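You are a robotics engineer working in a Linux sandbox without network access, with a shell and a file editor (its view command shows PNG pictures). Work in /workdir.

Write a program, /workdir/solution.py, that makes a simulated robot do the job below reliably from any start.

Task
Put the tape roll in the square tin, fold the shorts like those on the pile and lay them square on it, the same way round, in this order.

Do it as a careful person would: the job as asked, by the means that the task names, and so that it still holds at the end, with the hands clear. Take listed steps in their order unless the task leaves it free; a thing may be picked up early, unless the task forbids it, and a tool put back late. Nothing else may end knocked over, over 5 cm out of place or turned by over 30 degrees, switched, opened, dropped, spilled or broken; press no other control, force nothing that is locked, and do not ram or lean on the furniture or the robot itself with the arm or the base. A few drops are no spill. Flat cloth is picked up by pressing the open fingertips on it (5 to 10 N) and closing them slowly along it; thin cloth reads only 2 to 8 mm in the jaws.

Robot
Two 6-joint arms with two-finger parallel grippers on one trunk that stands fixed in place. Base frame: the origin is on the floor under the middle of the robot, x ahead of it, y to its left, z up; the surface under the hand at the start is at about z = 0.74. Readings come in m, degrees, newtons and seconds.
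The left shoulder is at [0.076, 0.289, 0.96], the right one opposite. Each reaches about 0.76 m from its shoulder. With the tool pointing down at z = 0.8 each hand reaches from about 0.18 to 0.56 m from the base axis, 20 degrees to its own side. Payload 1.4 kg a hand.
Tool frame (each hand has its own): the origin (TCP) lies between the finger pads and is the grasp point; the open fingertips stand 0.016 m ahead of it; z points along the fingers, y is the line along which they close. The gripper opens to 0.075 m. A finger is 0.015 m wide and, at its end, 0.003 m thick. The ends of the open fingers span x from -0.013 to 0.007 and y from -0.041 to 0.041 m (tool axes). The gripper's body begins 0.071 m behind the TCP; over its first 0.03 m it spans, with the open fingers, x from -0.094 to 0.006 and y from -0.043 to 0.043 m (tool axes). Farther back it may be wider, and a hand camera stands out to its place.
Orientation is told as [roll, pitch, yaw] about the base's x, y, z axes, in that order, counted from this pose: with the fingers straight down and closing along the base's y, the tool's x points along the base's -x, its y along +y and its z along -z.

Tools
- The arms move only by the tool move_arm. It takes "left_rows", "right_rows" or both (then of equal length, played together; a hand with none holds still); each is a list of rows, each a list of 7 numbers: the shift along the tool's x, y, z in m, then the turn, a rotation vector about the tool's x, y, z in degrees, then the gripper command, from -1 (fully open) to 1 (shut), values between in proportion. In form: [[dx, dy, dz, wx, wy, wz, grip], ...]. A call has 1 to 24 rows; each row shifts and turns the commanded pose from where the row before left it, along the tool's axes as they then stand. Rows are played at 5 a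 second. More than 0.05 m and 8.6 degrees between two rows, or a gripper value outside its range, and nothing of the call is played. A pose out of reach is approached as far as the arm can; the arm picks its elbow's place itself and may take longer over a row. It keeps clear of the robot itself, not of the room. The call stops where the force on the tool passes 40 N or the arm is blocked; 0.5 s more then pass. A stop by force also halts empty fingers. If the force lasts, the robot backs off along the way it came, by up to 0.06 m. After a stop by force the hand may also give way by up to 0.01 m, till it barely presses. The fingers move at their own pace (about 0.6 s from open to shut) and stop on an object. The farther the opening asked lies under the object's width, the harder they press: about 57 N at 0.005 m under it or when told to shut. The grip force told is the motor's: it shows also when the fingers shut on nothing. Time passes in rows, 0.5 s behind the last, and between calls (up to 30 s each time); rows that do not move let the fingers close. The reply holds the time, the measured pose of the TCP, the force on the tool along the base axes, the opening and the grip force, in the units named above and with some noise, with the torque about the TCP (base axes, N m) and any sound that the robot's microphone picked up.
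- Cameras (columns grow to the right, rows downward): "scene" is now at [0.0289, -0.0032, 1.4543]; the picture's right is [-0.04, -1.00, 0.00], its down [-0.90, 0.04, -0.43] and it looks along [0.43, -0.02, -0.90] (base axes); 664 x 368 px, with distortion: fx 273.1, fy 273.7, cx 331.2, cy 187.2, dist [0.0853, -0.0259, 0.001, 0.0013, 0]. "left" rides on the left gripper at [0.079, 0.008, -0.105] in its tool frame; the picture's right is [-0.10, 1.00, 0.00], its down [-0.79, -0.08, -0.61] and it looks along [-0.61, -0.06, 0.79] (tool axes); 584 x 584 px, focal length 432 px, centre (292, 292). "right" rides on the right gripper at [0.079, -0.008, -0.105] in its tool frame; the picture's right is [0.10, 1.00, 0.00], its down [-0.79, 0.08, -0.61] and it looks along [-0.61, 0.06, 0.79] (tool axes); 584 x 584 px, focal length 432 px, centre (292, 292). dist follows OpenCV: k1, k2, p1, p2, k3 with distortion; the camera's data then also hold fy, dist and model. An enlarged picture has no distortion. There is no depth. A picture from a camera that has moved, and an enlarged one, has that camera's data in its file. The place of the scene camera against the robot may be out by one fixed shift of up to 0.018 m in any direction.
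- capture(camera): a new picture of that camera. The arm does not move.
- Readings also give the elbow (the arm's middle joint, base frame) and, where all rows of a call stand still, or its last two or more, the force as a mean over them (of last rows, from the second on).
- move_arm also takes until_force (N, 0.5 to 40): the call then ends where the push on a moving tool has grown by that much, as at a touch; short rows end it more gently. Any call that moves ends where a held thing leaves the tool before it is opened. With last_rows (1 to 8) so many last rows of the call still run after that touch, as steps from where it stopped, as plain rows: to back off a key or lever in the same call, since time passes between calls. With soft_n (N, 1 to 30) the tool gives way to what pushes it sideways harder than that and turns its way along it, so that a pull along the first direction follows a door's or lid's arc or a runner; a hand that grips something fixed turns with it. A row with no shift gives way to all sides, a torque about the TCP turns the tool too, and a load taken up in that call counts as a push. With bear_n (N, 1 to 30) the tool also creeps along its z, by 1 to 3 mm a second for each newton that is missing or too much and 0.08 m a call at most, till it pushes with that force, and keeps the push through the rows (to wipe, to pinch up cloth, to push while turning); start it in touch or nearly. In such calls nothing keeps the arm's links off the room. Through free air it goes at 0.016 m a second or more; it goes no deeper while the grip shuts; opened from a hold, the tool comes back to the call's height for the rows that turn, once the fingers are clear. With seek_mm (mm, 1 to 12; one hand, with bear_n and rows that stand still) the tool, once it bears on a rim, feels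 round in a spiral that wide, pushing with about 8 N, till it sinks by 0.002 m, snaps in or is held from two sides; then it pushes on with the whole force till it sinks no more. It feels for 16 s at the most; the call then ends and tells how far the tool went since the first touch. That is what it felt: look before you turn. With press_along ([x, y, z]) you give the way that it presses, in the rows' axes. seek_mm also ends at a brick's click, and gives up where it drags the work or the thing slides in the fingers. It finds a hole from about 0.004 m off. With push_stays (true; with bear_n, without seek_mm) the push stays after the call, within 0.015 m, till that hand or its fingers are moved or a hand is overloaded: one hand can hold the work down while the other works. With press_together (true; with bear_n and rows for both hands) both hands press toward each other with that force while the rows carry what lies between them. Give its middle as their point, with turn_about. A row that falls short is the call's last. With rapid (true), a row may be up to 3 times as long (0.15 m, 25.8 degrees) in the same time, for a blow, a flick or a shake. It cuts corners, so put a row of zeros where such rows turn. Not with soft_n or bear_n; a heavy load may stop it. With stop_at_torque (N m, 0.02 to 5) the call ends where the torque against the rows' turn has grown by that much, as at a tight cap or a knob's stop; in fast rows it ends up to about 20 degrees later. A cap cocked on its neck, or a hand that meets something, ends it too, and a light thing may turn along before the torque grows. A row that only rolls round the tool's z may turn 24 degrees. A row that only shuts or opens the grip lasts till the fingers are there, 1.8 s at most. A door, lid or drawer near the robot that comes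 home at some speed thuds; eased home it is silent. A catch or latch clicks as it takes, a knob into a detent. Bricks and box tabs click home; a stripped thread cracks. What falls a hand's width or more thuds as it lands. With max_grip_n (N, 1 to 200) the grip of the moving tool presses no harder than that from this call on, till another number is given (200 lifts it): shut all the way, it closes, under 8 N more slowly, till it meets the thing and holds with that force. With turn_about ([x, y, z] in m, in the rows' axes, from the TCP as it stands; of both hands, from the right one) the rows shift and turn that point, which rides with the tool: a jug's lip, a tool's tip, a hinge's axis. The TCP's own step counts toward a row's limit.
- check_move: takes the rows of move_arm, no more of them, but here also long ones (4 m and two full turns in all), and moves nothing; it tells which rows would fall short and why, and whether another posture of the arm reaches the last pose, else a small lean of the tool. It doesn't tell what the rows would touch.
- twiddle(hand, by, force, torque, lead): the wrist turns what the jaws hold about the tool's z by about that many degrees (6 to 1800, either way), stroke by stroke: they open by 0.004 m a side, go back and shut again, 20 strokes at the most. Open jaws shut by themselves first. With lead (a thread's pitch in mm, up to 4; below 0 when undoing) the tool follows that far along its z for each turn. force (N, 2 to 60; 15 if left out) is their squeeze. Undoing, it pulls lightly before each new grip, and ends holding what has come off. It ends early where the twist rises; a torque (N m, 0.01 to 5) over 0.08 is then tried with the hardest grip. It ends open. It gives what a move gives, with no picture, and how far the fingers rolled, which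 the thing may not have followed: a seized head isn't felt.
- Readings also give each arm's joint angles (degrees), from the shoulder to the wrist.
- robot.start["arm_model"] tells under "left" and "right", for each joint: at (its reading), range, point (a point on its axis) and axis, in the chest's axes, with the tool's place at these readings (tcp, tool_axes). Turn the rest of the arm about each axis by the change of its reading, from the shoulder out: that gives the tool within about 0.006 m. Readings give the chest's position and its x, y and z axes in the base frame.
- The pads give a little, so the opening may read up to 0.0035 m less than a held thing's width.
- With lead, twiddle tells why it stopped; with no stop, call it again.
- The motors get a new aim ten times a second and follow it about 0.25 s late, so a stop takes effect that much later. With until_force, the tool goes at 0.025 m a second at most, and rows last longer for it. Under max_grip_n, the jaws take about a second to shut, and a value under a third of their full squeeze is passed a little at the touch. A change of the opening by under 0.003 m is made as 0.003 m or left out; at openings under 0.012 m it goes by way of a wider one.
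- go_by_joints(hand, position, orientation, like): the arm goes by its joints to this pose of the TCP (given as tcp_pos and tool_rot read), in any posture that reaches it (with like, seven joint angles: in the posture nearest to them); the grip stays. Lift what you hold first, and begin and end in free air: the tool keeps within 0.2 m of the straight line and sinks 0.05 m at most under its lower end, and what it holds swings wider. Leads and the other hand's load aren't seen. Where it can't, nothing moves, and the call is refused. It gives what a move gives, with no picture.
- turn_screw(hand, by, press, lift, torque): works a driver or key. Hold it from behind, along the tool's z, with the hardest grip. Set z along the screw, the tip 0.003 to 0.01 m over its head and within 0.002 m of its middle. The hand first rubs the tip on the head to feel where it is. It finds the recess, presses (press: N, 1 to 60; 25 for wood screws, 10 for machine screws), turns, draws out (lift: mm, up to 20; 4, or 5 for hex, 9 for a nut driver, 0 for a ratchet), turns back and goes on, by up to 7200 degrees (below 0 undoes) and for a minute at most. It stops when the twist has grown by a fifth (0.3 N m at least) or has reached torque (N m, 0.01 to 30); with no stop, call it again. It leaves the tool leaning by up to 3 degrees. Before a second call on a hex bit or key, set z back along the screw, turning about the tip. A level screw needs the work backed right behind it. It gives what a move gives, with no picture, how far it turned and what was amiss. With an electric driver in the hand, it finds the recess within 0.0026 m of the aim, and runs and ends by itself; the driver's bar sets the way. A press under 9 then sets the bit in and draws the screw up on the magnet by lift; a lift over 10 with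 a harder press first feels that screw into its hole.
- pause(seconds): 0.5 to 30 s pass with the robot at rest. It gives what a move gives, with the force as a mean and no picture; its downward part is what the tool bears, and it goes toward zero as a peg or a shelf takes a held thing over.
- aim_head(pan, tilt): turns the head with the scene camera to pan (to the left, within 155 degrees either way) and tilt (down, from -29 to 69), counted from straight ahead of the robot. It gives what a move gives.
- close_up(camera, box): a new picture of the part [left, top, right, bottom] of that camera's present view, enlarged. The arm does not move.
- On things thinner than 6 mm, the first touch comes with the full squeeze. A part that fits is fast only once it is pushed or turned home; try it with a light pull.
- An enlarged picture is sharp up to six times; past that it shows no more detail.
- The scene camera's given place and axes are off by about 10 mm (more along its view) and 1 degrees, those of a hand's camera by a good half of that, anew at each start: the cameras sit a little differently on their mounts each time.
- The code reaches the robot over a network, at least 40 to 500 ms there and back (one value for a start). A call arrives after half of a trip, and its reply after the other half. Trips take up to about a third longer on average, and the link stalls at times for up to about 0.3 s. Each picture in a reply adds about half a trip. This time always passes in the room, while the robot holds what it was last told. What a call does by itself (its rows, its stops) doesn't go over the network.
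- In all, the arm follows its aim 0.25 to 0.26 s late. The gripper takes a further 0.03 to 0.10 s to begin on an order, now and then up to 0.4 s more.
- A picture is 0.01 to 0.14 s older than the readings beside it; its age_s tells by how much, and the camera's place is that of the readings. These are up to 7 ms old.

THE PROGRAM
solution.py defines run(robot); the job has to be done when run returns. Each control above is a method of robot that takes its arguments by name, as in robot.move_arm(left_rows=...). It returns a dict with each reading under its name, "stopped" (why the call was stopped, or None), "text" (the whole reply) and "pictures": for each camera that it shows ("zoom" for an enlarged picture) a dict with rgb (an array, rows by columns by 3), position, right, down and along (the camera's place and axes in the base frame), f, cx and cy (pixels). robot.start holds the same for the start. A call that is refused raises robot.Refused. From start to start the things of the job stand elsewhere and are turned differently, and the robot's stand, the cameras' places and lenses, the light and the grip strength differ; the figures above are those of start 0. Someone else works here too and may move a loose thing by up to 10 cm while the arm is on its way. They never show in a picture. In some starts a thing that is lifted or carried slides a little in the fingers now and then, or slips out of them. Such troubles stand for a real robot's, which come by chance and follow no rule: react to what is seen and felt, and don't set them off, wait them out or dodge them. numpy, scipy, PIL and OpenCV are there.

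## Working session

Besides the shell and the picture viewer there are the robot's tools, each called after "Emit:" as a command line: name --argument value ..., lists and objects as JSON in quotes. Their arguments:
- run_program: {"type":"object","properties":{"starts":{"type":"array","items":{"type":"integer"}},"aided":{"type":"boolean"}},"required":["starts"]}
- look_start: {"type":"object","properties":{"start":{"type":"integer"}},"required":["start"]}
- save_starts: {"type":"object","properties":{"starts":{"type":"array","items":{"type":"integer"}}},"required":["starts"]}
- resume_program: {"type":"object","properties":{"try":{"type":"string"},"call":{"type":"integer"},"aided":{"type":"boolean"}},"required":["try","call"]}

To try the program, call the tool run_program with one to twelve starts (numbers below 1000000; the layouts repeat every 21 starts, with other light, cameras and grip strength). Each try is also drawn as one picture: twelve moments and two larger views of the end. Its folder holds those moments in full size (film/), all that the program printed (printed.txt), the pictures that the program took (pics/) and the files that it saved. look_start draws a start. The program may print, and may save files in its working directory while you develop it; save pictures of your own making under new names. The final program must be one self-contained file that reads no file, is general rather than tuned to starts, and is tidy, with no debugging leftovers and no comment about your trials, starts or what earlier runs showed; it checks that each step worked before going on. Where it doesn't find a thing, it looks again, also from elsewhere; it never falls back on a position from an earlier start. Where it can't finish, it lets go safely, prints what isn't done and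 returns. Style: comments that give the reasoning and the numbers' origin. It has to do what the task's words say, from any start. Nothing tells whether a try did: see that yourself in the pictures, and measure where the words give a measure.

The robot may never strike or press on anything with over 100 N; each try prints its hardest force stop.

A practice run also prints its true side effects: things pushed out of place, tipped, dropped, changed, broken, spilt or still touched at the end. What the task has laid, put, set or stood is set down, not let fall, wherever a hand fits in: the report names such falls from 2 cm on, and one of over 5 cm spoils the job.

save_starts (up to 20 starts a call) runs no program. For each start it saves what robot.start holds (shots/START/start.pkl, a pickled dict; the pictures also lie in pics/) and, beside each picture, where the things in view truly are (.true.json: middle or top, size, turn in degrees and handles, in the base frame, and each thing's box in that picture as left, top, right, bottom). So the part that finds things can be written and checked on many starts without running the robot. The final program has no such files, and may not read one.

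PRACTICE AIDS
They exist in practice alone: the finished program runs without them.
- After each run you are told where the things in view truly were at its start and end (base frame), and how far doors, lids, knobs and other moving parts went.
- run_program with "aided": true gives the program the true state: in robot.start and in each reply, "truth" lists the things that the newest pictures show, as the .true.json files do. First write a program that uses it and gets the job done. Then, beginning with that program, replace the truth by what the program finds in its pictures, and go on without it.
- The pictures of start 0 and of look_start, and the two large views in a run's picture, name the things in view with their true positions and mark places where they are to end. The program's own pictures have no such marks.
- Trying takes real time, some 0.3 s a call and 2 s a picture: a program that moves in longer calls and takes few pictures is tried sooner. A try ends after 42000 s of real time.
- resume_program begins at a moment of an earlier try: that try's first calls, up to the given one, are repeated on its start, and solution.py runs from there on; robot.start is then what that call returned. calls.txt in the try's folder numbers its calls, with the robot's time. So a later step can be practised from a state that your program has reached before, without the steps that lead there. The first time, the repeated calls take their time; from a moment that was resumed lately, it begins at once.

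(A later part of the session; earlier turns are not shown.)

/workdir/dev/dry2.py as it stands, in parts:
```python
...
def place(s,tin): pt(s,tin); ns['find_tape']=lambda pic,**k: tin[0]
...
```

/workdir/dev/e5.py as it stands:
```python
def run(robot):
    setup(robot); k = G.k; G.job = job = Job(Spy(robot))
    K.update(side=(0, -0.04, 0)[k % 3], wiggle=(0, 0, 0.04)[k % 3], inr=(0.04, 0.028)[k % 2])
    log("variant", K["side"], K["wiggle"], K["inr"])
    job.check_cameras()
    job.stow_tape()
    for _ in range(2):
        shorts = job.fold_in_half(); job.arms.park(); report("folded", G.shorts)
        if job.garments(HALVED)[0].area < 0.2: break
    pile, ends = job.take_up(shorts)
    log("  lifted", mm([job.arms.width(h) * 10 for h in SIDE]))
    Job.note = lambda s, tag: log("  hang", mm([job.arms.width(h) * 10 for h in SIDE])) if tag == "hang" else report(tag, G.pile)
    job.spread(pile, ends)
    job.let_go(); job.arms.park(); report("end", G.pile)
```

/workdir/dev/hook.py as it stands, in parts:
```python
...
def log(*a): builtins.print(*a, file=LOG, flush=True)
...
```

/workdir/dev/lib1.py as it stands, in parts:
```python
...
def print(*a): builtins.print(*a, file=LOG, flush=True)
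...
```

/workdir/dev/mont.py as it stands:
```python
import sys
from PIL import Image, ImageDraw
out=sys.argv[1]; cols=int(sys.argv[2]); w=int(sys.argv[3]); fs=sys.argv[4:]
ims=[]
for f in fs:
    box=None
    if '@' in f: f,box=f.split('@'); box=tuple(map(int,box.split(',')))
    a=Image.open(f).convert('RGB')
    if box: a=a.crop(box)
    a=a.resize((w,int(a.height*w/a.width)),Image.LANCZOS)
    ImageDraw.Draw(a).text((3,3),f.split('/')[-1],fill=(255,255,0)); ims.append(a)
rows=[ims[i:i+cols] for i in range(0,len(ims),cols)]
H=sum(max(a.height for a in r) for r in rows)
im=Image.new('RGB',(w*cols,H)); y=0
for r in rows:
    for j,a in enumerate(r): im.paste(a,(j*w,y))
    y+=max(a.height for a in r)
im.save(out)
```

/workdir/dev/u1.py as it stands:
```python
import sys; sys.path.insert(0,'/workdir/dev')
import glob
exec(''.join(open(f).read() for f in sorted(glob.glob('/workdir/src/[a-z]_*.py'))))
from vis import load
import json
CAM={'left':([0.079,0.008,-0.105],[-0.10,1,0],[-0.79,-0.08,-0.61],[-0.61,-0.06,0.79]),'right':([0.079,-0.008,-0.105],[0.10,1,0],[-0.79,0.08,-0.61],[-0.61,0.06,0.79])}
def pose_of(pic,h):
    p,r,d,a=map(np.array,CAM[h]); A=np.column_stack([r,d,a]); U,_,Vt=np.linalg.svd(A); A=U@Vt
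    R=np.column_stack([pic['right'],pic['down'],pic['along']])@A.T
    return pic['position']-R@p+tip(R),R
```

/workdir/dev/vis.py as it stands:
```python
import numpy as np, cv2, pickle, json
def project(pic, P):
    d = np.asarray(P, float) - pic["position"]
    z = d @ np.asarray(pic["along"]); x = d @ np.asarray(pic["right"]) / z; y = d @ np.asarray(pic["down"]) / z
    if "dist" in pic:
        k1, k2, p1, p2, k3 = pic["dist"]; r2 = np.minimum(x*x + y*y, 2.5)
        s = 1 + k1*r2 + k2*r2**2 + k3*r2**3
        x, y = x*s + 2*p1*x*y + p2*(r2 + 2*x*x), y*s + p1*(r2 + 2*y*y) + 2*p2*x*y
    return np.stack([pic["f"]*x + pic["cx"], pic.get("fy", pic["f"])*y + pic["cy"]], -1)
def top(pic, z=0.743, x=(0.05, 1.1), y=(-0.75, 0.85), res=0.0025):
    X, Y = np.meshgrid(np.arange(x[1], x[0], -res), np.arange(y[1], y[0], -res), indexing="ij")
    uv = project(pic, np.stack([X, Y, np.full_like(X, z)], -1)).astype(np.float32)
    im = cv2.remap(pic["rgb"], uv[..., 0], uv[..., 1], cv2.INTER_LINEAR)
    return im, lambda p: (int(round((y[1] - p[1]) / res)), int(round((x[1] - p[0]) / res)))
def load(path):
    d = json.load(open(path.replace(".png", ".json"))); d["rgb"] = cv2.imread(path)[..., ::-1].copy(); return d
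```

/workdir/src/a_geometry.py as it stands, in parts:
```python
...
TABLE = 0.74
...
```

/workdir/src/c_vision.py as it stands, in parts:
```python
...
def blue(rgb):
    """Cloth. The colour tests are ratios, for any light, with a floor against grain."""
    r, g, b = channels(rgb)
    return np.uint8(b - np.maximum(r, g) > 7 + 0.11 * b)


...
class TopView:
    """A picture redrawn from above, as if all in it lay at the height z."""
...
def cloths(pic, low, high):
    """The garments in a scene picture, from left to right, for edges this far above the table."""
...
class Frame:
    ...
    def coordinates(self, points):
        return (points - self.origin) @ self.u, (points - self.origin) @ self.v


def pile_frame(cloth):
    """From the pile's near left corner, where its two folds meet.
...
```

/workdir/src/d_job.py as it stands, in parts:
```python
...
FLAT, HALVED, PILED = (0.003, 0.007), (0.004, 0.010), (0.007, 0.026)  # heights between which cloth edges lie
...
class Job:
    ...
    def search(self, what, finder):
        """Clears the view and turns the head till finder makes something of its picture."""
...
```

View /workdir/m0.png

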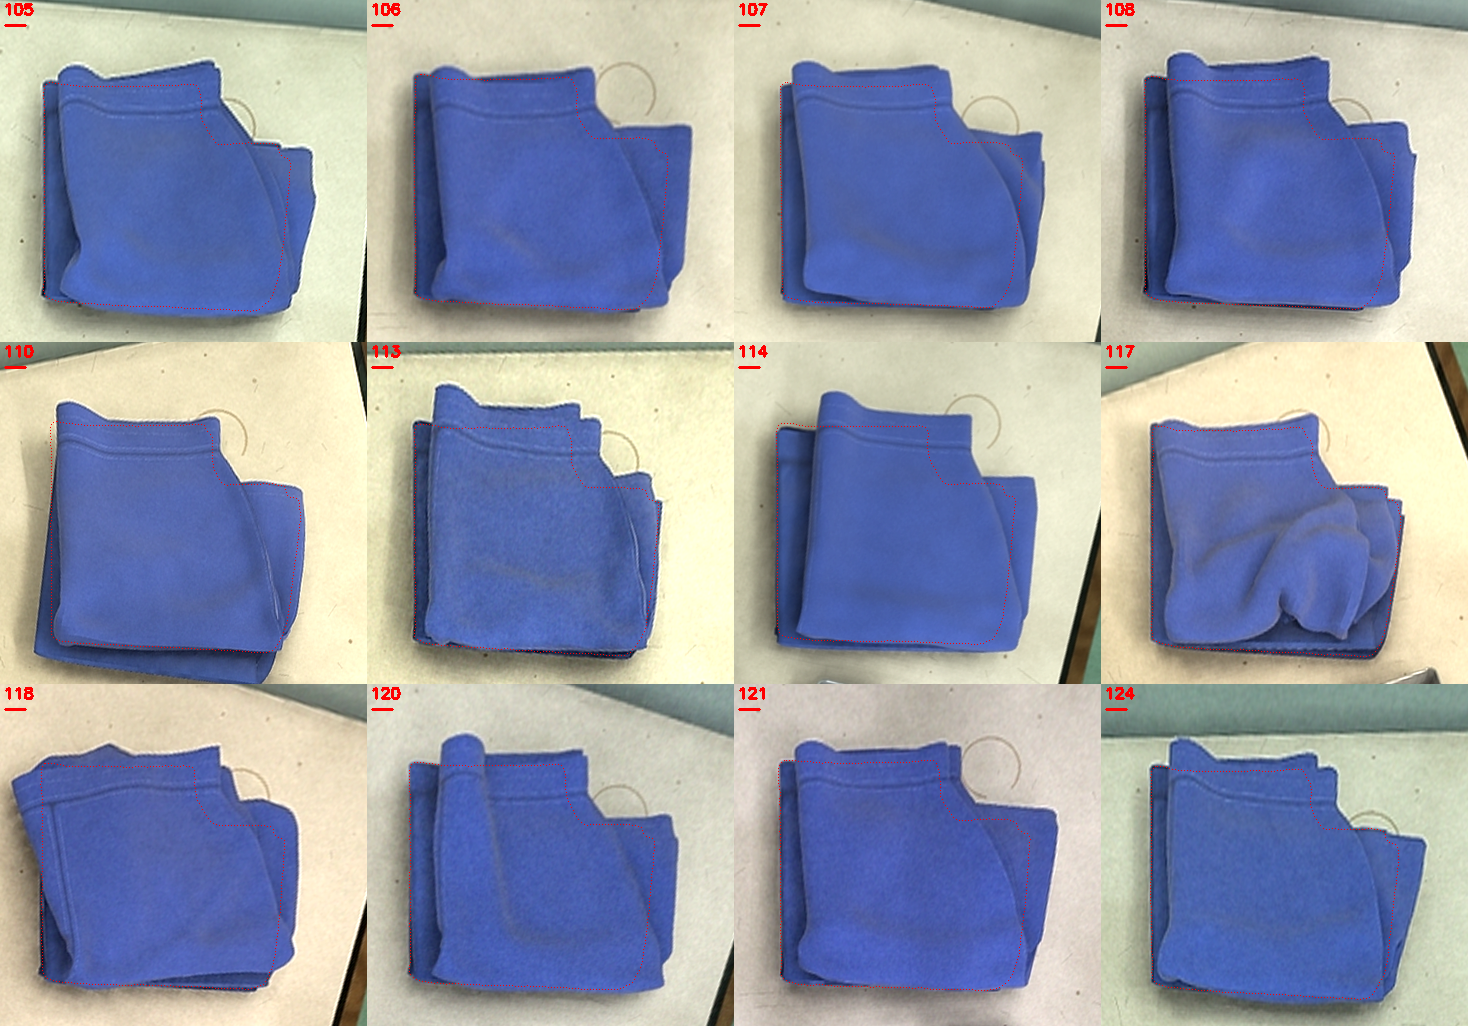

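```bash
cd /workdir && cat > dev/r3.py <<'E'
exec(open('/workdir/dev/u1.py').read())
for d in sorted(glob.glob(f'runs/{sys.argv[1]}_start*'),key=lambda d:int(d.split('start')[1])):
    first=load(sorted(glob.glob(d+'/pics/*scene.png'))[1]); f=pile_frame(min(cloths(first,*PILED),key=lambda c:c.area))
    def prof(pic,z):
        view=TopView(pic,TABLE+z); c=max(cv2.findContours(blue(view.rgb)*np.uint8(f.cloth.field<0.08)*np.uint8(f.coordinates(view.place(np.dstack(np.indices(view.seen.shape)[::-1])))[1]<0.04),cv2.RETR_EXTERNAL,cv2.CHAIN_APPROX_NONE)[0],key=cv2.contourArea)
        u,v=f.coordinates(view.place(c[:,0])); top=[u[abs(v-x)<0.01].max() for x in (-0.07,-0.12,-0.16)]; t=np.median(top)
        return top,[(v[abs(u-t+b)<0.005].max(),v[abs(u-t+b)<0.005].min()) for b in (0.015,0.04)]
    F=lambda x:np.round(np.array(x).ravel()*100,1)
    a=prof(first,0.028); b=prof(load(sorted(glob.glob(d+'/pics/*zoom.png'))[-2]),0.035)
    l=[l for l in open(d+'/log.txt') if l.startswith('mid')][-1]
    print(d[-3:],'pile',F(a[0]),F(a[1][0]),'mid',F(b[0]),F(b[1]),re.search(r'WR.*\) top',l)[0][:-4],round(f.heading-float(open(d+'/log.txt').readline().split()[-1]),1))
E
python dev/r3.py 021 | tr -s ' '
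```

```text
105 pile [25.1 25.2 25.4] [ 0.6 -18.2] mid [28.2 28. 28.4] [ -1.4 -20.5 0.8 -20.5] WR(28.8,-19.6,1.7) WL(27.5,-19.5,5.2) N(28.0,-0.9,3.8) 0.9
106 pile [25.8 25.9 26.1] [ 0.2 -19.2] mid [29.4 28.3 28.5] [ -2.3 -21.5 0.4 -22. ] WR(29.0,-20.8,2.0) WL(27.0,-20.2,5.2) N(27.8,-1.6,4.8) 0.4
107 pile [24.9 25. 25.2] [ 0.5 -18.3] mid [28.3 27.2 27.8] [ -1.5 -19.5 0.3 -20.9] WR(30.9,-19.6,0.2) WL(29.2,-20.0,2.5) N(30.2,-1.6,4.7) -1.1
108 pile [25.9 25.8 26. ] [ 0.7 -18.5] mid [29.5 28.8 29.4] [ -1.6 -20.3 0.7 -21.3] WR(30.2,-19.3,0.3) WL(29.0,-19.0,4.7) N(29.3,-1.1,5.3) 0.1
110 pile [25.5 25.4 25.6] [ -0. -19.5] mid [27.7 26.2 26.6] [ -1.4 -20.2 -1.1 -21.8] WR(29.6,-19.4,0.8) WL(27.8,-20.1,3.4) N(28.9,-1.5,4.2) -0.5
113 pile [25.2 25.2 25.4] [ 0.3 -18.6] mid [30.3 28. 28.1] [ -1.3 -21.2 0.3 -21.8] WR(30.5,-19.0,0.6) WL(28.1,-21.2,4.1) N(30.9,-2.7,4.9) 0.3
114 pile [25.2 25.2 25.3] [ 0.9 -17.5] mid [29.4 26.8 27.1] [ -2.8 -20.4 1. -21.9] WR(29.8,-22.1,0.3) WL(29.4,-22.1,1.8) N(32.0,-3.8,2.6) 0.2
117 pile [24.9 25. 25.2] [ -0.1 -19.2] mid [25. 25.4 25.9] [ -0.1 -20.1 -0.2 -20.6] WR(25.5,-19.3,3.5) WL(24.9,-20.0,4.7) N(23.4,-0.6,4.2) 0.2
118 pile [25.5 25.5 25.6] [ 1. -17.6] mid [29.4 29.8 29.8] [ 2.2 -19.6 4. -21.8] WR(30.0,-9.4,0.1) WL(28.9,-18.5,5.1) N(27.9,0.5,4.5) -0.1
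120 pile [25.6 25.6 25.8] [ 0.8 -18. ] mid [31.9 28.4 28.9] [ -2. -18.9 0.9 -19.2] WR(30.1,-18.2,1.9) WL(28.3,-17.8,4.6) N(28.9,-1.2,6.8) 0.8
121 pile [25.9 26. 26.2] [ 0.6 -18.8] mid [29.9 28.8 29.4] [ -2. -19.4 0.5 -21.6] WR(30.2,-21.5,0.3) WL(30.1,-19.2,2.9) N(30.3,-2.2,3.3) 0.0
124 pile [25.1 25.2 25.3] [ 0. -19.2] mid [31.6 27.9 27.4] [ -4.5 -24.2 0. -24.1] WR(28.6,-22.1,1.6) WL(25.9,-24.0,4.2) N(28.9,-5.3,5.7) 0.3
```

```bash
cd /workdir && grep -v locate runs/021_start118/log.txt | head -16 | cut -c1-150; sed -n '50,62p' runs/021_start118/calls.txt | tr '\n' '|'; echo; grep -h "pick\|place" runs/021_start1{05,06,07,08,10,13,14,17,20,21,24}/log.txt | tr -s ' ' | tr '\n' '|'; python dev/mont.py z.png 6 266 $(ls runs/021_start118/pics/*right.png | sed -n '3,8p') $(ls runs/021_start113/pics/*right.png | sed -n '3,8p') $(ls runs/021_start107/pics/*right.png | sed -n '3,14p')
```

```text
pile 13 0.4332 -0.1883 20.5391
variant -0.04 0 0.028
  mount {'l': '(2,5,3)', 'r': '(3,-2,1)'}
  pick True (364,-110,747) 0.0497
  place (377,-381,751) 0.0497 46.6
  sight l(6,-29,-2)(-1,0,2)
  sight l(7,-14,-3)(-1,-0,3)
  pinch l w=7.3 d=(0,10,2) r=[2 0 0] F=[ 0  1 14]
    stop 87.9 stopped in row 4 (left hand): the held thing left the tool; the comman
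folded HL(-0.0,31.8,0.5) HR(0.1,-31.7,0.5) WR(48.1,-19.7,0.5) WL(47.8,19.8,1.0) N(47.9,0.2,0.2) top 0.757 1.0 w (745,745)
  sight l(6,-29,-4)(-1,0,2)
  sight l(9,-11,-5)(-1,-0,2)
  pinch l w=2.1 d=(-2,1,2) r=[0 1 0] F=[ 0  1 13]
folded HL(0.0,-32.2,1.9) HR(0.2,-31.9,0.2) WR(47.8,-19.2,0.4) WL(46.9,-19.1,1.2) N(47.3,-0.8,2.3) top 0.77 0.51 w (745,745)
  sight l(7,-18,-5)(-2,-0,0) r(10,-47,6)(1,-5,-6)
  sight l(15,-4,2)(-2,1,1) r(26,20,8)(3,-2,-1)
50 78.2 s move_arm|51 85.9 s move_arm|52 87.9 s move_arm|53 92.2 s move_arm|54 95.0 s move_arm|55 99.1 s move_arm|56 99.4 s capture|57 99.9 s close_up|58 100.4 s capture|59 101.1 s capture|60 105.4 s move_arm|61 106.8 s move_arm|62 107.2 s capture|
 pick True (386,-197,748) 0.0491| place (383,-365,751) 0.0489 41.8| pick True (309,-102,744) 0.0477| place (361,-307,749) 0.0477 37.8| pick True (371,-112,750) 0.0484| place (372,-114,750) 0.0484 35.4| pick True (375,-117,748) 0.0482| place (376,-117,748) 0.0482 62.0| pick True (375,-118,748) 0.0479| place (265,-305,751) 0.0479 87.0| pick True (302,-235,744) 0.049| place (303,-235,744) 0.049 39.8| pick True (304,-235,746) 0.049| place (301,-382,750) 0.049 68.0| pick True (337,-170,746) 0.048| place (297,-285,750) 0.048 35.3| pick False (397,-47,752) 0.075| pick True (395,-45,747) 0.0488| place (495,-243,749) 0.0488 50.2| pick True (244,-211,745) 0.049| place (252,-327,749) 0.049 39.0| pick True (422,-124,744) 0.0477| place (475,-324,749) 0.0477 36.7| pick True (341,-263,744) 0.0488| place (278,-405,747) 0.0488 35.6| pick True (304,-264,742) 0.0492| place (288,-404,748) 0.0492 34.3| pick True (464,-121,744) 0.0491| place (462,-263,748) 0.0491 41.4|
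```

View /workdir/z.png

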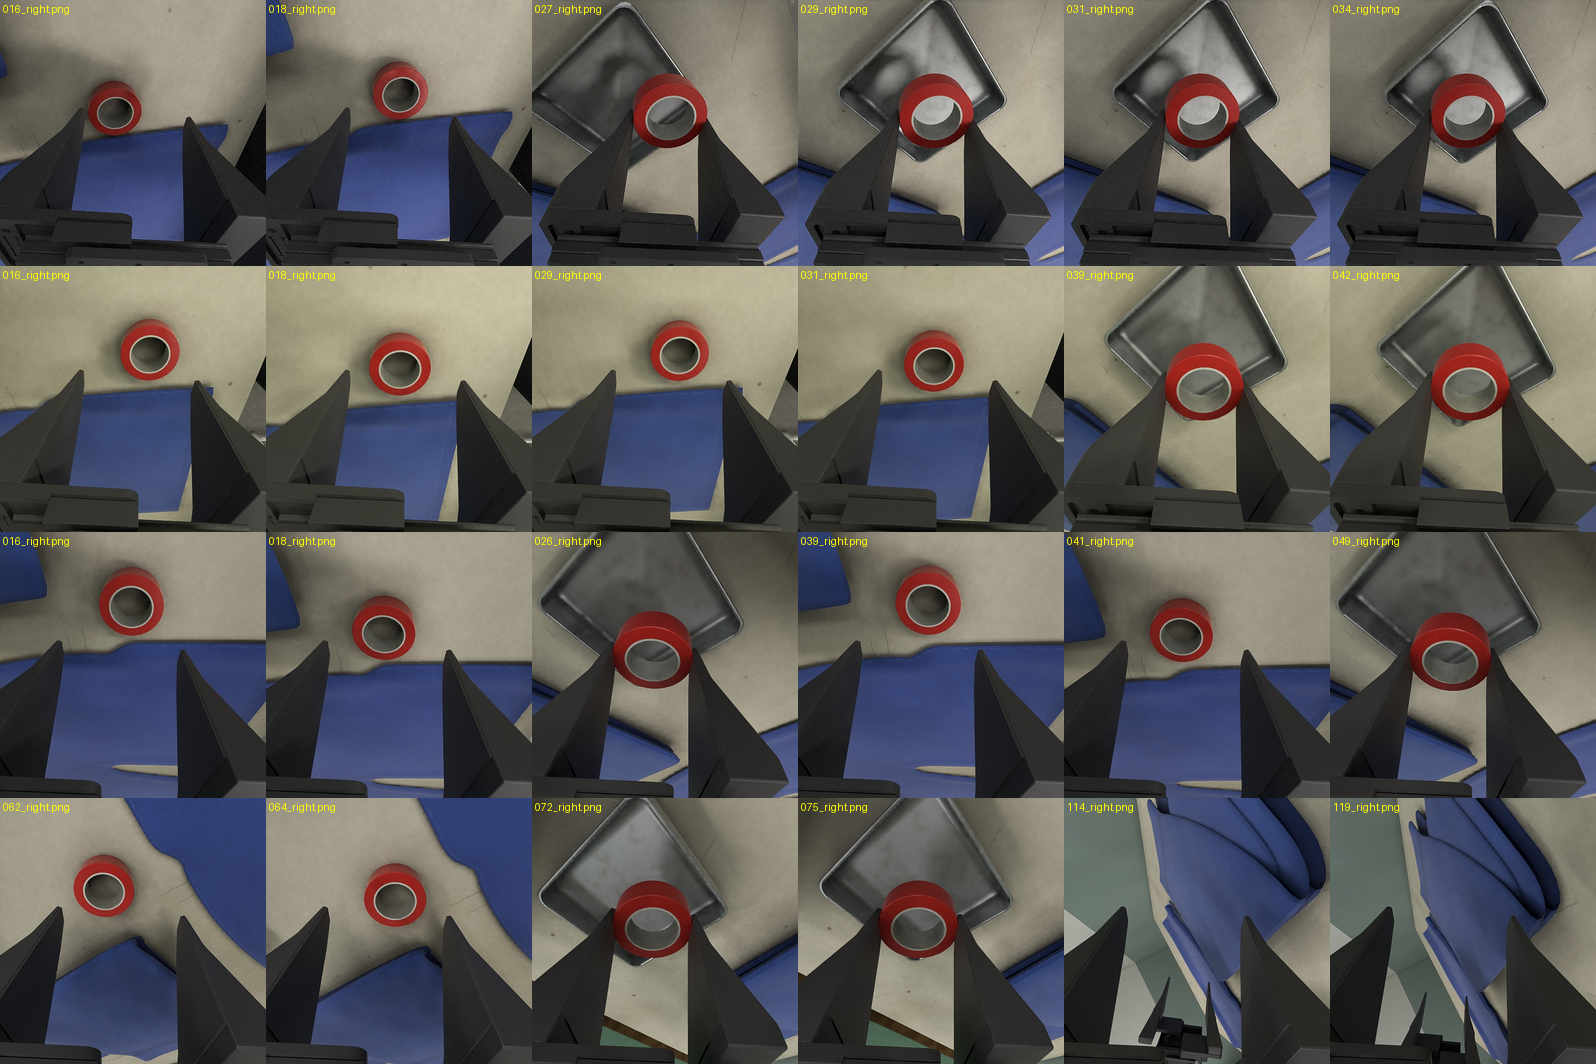

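```bash
cd /workdir && wc -l src/*.py dev/e5.py dev/hook.py dev/build.py && cat src/a_geometry.py src/b_arms.py
```

```text
  169 src/a_geometry.py
  107 src/b_arms.py
  308 src/c_vision.py
  308 src/d_job.py
   14 dev/e5.py
   49 dev/hook.py
    7 dev/build.py
  962 total
"""Put the tape roll in the tin, fold the shorts and lay them on the pile.

The shorts on the pile are folded twice: one leg over the other, then the legs
under the seat, so that the waistband shows on top at the far side. The left
hand makes the first fold in one stroke. For the second, both hands pinch up
the fold line and lift it, so that seat and legs hang side by side, and spread
them on the pile from its far edge toward the robot.

The scene camera gives the layout. It and the arms' readings are each out by
centimetres, so before every contact the hand's own camera tells where the
fingertips really are against the thing to be touched.

Lengths are in m, angles in degrees, places in the base frame. A pose is
(point, R): the middle of the fingertips' lower edge and the tool's axes.
"""
import re
from itertools import chain

import cv2
import numpy as np
from scipy.ndimage import map_coordinates
from scipy.optimize import least_squares
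from scipy.spatial import cKDTree
from scipy.spatial.transform import Rotation

TABLE = 0.74
OPEN = 0.075
Z = np.array([0.0, 0.0, 1.0])
DOWN = np.diag([-1.0, 1.0, -1.0])  # the tool's axes at roll, pitch and yaw 0
SIDE = {"left": 1.0, "right": -1.0}


class Failed(Exception):
    """A step could not be done; the text says why."""


# ------------------------------------------------------------------ geometry

def norm(v):
    return np.linalg.norm(v, axis=-1)


def at(point, z):
    return np.array([point[0], point[1], z], float)


def axes(heading):
    """The level unit vectors along a heading and to the left of it."""
    c, s = np.cos(np.radians(heading)), np.sin(np.radians(heading))
    return np.array([c, s, 0.0]), np.array([-s, c, 0.0])


def heading_of(v):
    return np.degrees(np.arctan2(v[1], v[0]))


def rot(axis, degrees):
    return Rotation.from_rotvec(np.asarray(axis) / norm(axis) * degrees, degrees=True).as_matrix()


def turn_between(A, B):
    """The rotation vector from axes A to axes B, in A's axes."""
    return Rotation.from_matrix(A.T @ B).as_rotvec(degrees=True)


def slerp(A, B, t):
    return A @ Rotation.from_rotvec(t * turn_between(A, B), degrees=True).as_matrix()


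def tool(heading, lean=0.0, roll=0.0):
    """Fingers down, their tips leaning toward a heading, rolled about themselves."""
    return rot(Z, heading) @ rot([0, 1, 0], -lean) @ rot(Z, roll) @ DOWN


def tip(R):
    """From the TCP to the lowest part of the fingers' ends (x -0.013 to 0.007, z 0.016)."""
    return R @ [np.clip(-0.003 - 0.1 * R[2, 0], -0.013, 0.007), 0, 0.016]


# ---------------------------------------------------------------- kinematics

# Link lengths and joint ranges, read off robot.start["arm_model"].
SHOULDER, UPPER_ARM, FOREARM, WRIST, HAND, HAND_OFFSET = 0.02, 0.264, 0.2522, 0.074, 0.1663, 0.044
ELBOW_STRAIGHT = 13.76
LOWEST = np.array([-150, -85, 0, -84, -84, -115])
HIGHEST = np.array([150, 116, 172, 84, 84, 115])
# Shoulder to wrist is 0.516 with a straight elbow. Plans keep some of that in hand.
EASY, FULL = 0.495, 0.511
STIFFNESS = np.array([80, 80, 80, 20, 20, 20])  # N m/rad: the joints' give under a press


def base(hand):
    return np.array([0.06, 0.3 * SIDE[hand], 0.96])


def bearing(hand, point):
    return heading_of(point - base(hand))


def joints(hand, point, R):
    """The joint angles for a pose, and the stretch from shoulder to wrist that it takes."""
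    wrist = point - tip(R) - HAND * R[:, 2] - HAND_OFFSET * R[:, 0] - base(hand)
    out, across = axes(heading_of(wrist))
    sideways = R[:, 2] @ across
    link = R[:, 2] - sideways * across
    link /= norm(link)
    r, h = (wrist - WRIST * link) @ out - SHOULDER, (wrist - WRIST * link)[2]
    stretch, a, b = np.hypot(r, h), UPPER_ARM, FOREARM
    rise = np.arctan2(h, r) + np.arccos(np.clip((a * a + stretch ** 2 - b * b) / (2 * a * stretch), -1, 1))
    bend = np.arccos(np.clip((stretch ** 2 - a * a - b * b) / (2 * a * b), -1, 1))
    q2, q3 = 90 - np.degrees(rise), ELBOW_STRAIGHT + np.degrees(bend)
    q4 = np.degrees(np.arctan2(-link[2], link @ out)) + 90 - q2 - q3
    x = np.cross(across, link)
    q6 = np.degrees(np.arctan2(np.cross(x, R[:, 0]) @ R[:, 2], x @ R[:, 0]))
    return np.array([heading_of(wrist), q2, q3, q4, np.degrees(np.arcsin(sideways)), q6]), stretch


def pose_at(hand, q):
    out, across = axes(q[0])
    upper, fore, link = (rot(across, -rise) @ out for rise in
                         (90 - q[1], 90 + ELBOW_STRAIGHT - q[1] - q[2], 90 - q[1] - q[2] - q[3]))
    z = np.cos(np.radians(q[4])) * link + np.sin(np.radians(q[4])) * across
    x = rot(z, q[5]) @ np.cross(across, link)
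    R = np.column_stack([x, np.cross(z, x), z])
    wrist = base(hand) + SHOULDER * out + UPPER_ARM * upper + FOREARM * fore + WRIST * link
    return wrist + HAND * z + HAND_OFFSET * x + tip(R), R


def reaches(hand, point, R, limit=EASY):
    q, stretch = joints(hand, point, R)
    return stretch <= limit and np.all(q > LOWEST) and np.all(q < HIGHEST)


def leaned(hand, points, R):
    """R with the fingertips leaning outward just enough to reach all the points."""
    across = axes(bearing(hand, points[0]))[1]
    for lean in range(0, 80, 2):
        if all(reaches(hand, p, rot(across, -lean) @ R) for p in points):
            return rot(across, -lean) @ R
    raise Failed(f"the {hand} hand can't reach {np.round(points[0], 2)}")


def stretched(hand, point, R, limit=EASY):
    """R turned as little as needed toward the arm's own line, or None if nothing reaches."""
    if reaches(hand, point, R, limit):
        return R
    away = point - base(hand)
    straight = tool(bearing(hand, point) - 10 * SIDE[hand],
                    90 + np.degrees(np.arctan2(away[2], norm(away[:2]))), -90 * SIDE[hand])
    turned = (slerp(R, straight, t) for t in np.linspace(0.025, 1, 40))
    return next((Q for Q in turned if reaches(hand, point, Q, limit)), None)


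def pitched(hand, point, R, axis, most):
    """R with the fingertips swung forward: less so close to the robot, and more in line with the arm far out."""
    near = (rot(axis, -pitch) @ R for pitch in np.arange(most, 20, -2))
    far = (stretched(hand, point, rot(axis, -most) @ R, limit) for limit in (0.492, 0.497, 0.502, 0.506))
    return next(chain((Q for Q in near if reaches(hand, point, Q, 0.492)), (Q for Q in far if Q is not None)), None)


def pressing(hand, point, R, force):
    """The command that makes the soft arm rest at a pose and press straight down there.

    Aiming straight below the table would also skid and tilt the fingers, since
    the wrist gives four times as easily as the shoulder.
    """
    q = joints(hand, point, R)[0]
    lever = np.array([pose_at(hand, q + d)[0][2] - pose_at(hand, q - d)[0][2] for d in np.eye(6) / 2])
    return pose_at(hand, q - np.degrees(force * np.degrees(lever) / STIFFNESS))


# -------------------------------------------------------------------- motion

class Arms:
    """Plays paths given in the base frame. A waypoint is (point, R, opening)."""

    def __init__(self, robot):
        self.robot = robot
        self.reply = robot.pause(seconds=0.5)
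        self.aim = {h: (*self.pose(h), OPEN if self.width(h) > 0.06 else 0.0) for h in SIDE}

    def pose(self, hand):
        R = Rotation.from_euler("xyz", self.reply[hand + "_tool_rot"], degrees=True).as_matrix() @ DOWN
        return self.reply[hand + "_tcp_pos"] + tip(R), R

    def width(self, hand):
        return self.reply[hand + "_width"]

    def rows(self, paths, speed):
        """Cuts the paths into steps that move_arm takes: [(index, {hand: (row, waypoint)})]."""
        steps, last = [], dict(self.aim)
        for index, goals in enumerate(zip(*paths.values())):
            legs = {h: (last[h], goal) for h, goal in zip(paths, goals)}
            count = 1 + int(max(max(norm(q - tip(Q) - p + tip(R)) / 0.0495, norm(turn_between(R, Q)) / 8.5)
                                for (p, R, _), (q, Q, _) in legs.values()) / speed)
            for t in np.arange(1, count + 1) / count:
                step = {}
                for h, ((p, R, _), (q, Q, opening)) in legs.items():
                    way, before, S = q - tip(Q) - p + tip(R), last[h][1], slerp(R, Q, t)
                    last[h] = (p - tip(R) + t * way + tip(S), S, opening)
                    row = [*before.T @ way / count, *turn_between(before, S), np.clip(1 - 2 * opening / OPEN, -1, 1)]
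                    step[h] = ([round(float(x), 6) for x in row], last[h])
                steps.append((index, step))
        return steps

    def play(self, paths, cloth=False, **options):
        """Plays the hands' paths together and tells whether they ran to their end.

        Cloth that settles in the jaws is reported as having left them, so with
        cloth such a stop is played through; the caller checks the opening.
        """
        def eased(hand, point, R, opening):
            for short in np.arange(0, 0.08, 0.005):
                nearer = point - short * axes(bearing(hand, point))[0]
                Q = stretched(hand, nearer, R, FULL)
                if Q is not None:
                    return nearer, Q, opening
            return point, R, opening

        paths = {h: [eased(h, *w) for w in path] for h, path in paths.items()}
        for _ in range(12):
            steps = self.rows(paths, 3 if options.get("rapid") else 1)
            batch = steps[:24]
            self.reply = self.robot.move_arm(**{h + "_rows": [s[h][0] for _, s in batch] for h in paths}, **options)
            stop = self.reply["stopped"] or next((k for k in self.reply if "out of reach" in k), None)
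            if stop:
                row = re.search(r"row (\d+)", stop)
                index, step = batch[min(int(row.group(1)), len(batch)) - 1 if row else 0]
                self.aim.update({h: (*self.pose(h), step[h][1][2]) for h in paths})
                if not (cloth and "left the tool" in stop):
                    return False
            else:
                self.aim.update({h: batch[-1][1][h][1] for h in paths})
                if len(steps) == len(batch):
                    return True
                index = steps[24][0]
            paths = {h: path[index:] for h, path in paths.items()}
        return False

    def go(self, goals, step=0.04, **options):
        """Straight lines to a waypoint for each hand, in rows of the given length."""
        count = 1 + int(max(norm(goal[0] - self.aim[h][0]) for h, goal in goals.items()) / step)
        return self.play({h: [(self.aim[h][0] + t * (p - self.aim[h][0]), slerp(self.aim[h][1], R, t), opening)
                              for t in np.arange(1, count + 1) / count]
                          for h, (p, R, opening) in goals.items()}, **options)

    def shift(self, hands, by, **options):
        return self.go({h: (self.aim[h][0] + by, *self.aim[h][1:]) for h in hands}, **options)

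    def grip(self, hands, *openings, **options):
        return self.play({h: [(*self.aim[h][:2], w) for w in openings] for h in hands}, **options)

    def travel(self, goals):
        """A quick way through free air. Even steps of the joints keep within their ranges."""
        ends = {h: (joints(h, *self.aim[h][:2])[0], joints(h, *goal[:2])[0]) for h, goal in goals.items()}
        count = 1 + int(max(np.max(abs(b - a) / [9, 11, 15, 18, 18, 22]) for a, b in ends.values()))
        paths = {h: [] for h in goals}
        for h, (a, b) in ends.items():
            start, end = self.aim[h][0], goals[h][0]
            for t in np.arange(1, count) / count:
                q = a + t * (b - a)
                arch = min(0.06, 0.3 * norm((end - start)[:2])) * np.sin(np.pi * t)
                while pose_at(h, q)[0][2] < min(start[2] + t * (end[2] - start[2]) + arch, 0.92) and q[1] > LOWEST[1]:
                    q[1] -= 1
                paths[h].append((*pose_at(h, q), goals[h][2]))
            paths[h].append(goals[h])
        return self.play(paths, rapid=True)

    def park(self, hands=SIDE):
        """Swings the open hands up and outward, out of the scene camera's view of the table."""
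        goals = {h: (at(base(h) + 0.3 * axes(75 * SIDE[h])[0], 0.99), tool(75 * SIDE[h], 10), OPEN) for h in hands}
        goals = {h: goal for h, goal in goals.items() if norm(goal[0] - self.aim[h][0]) > 0.02}
        if goals and not self.travel(goals):
            for h in goals:
                self.shift([h], 0.05 * Z)
                self.travel({h: goals[h]})
```

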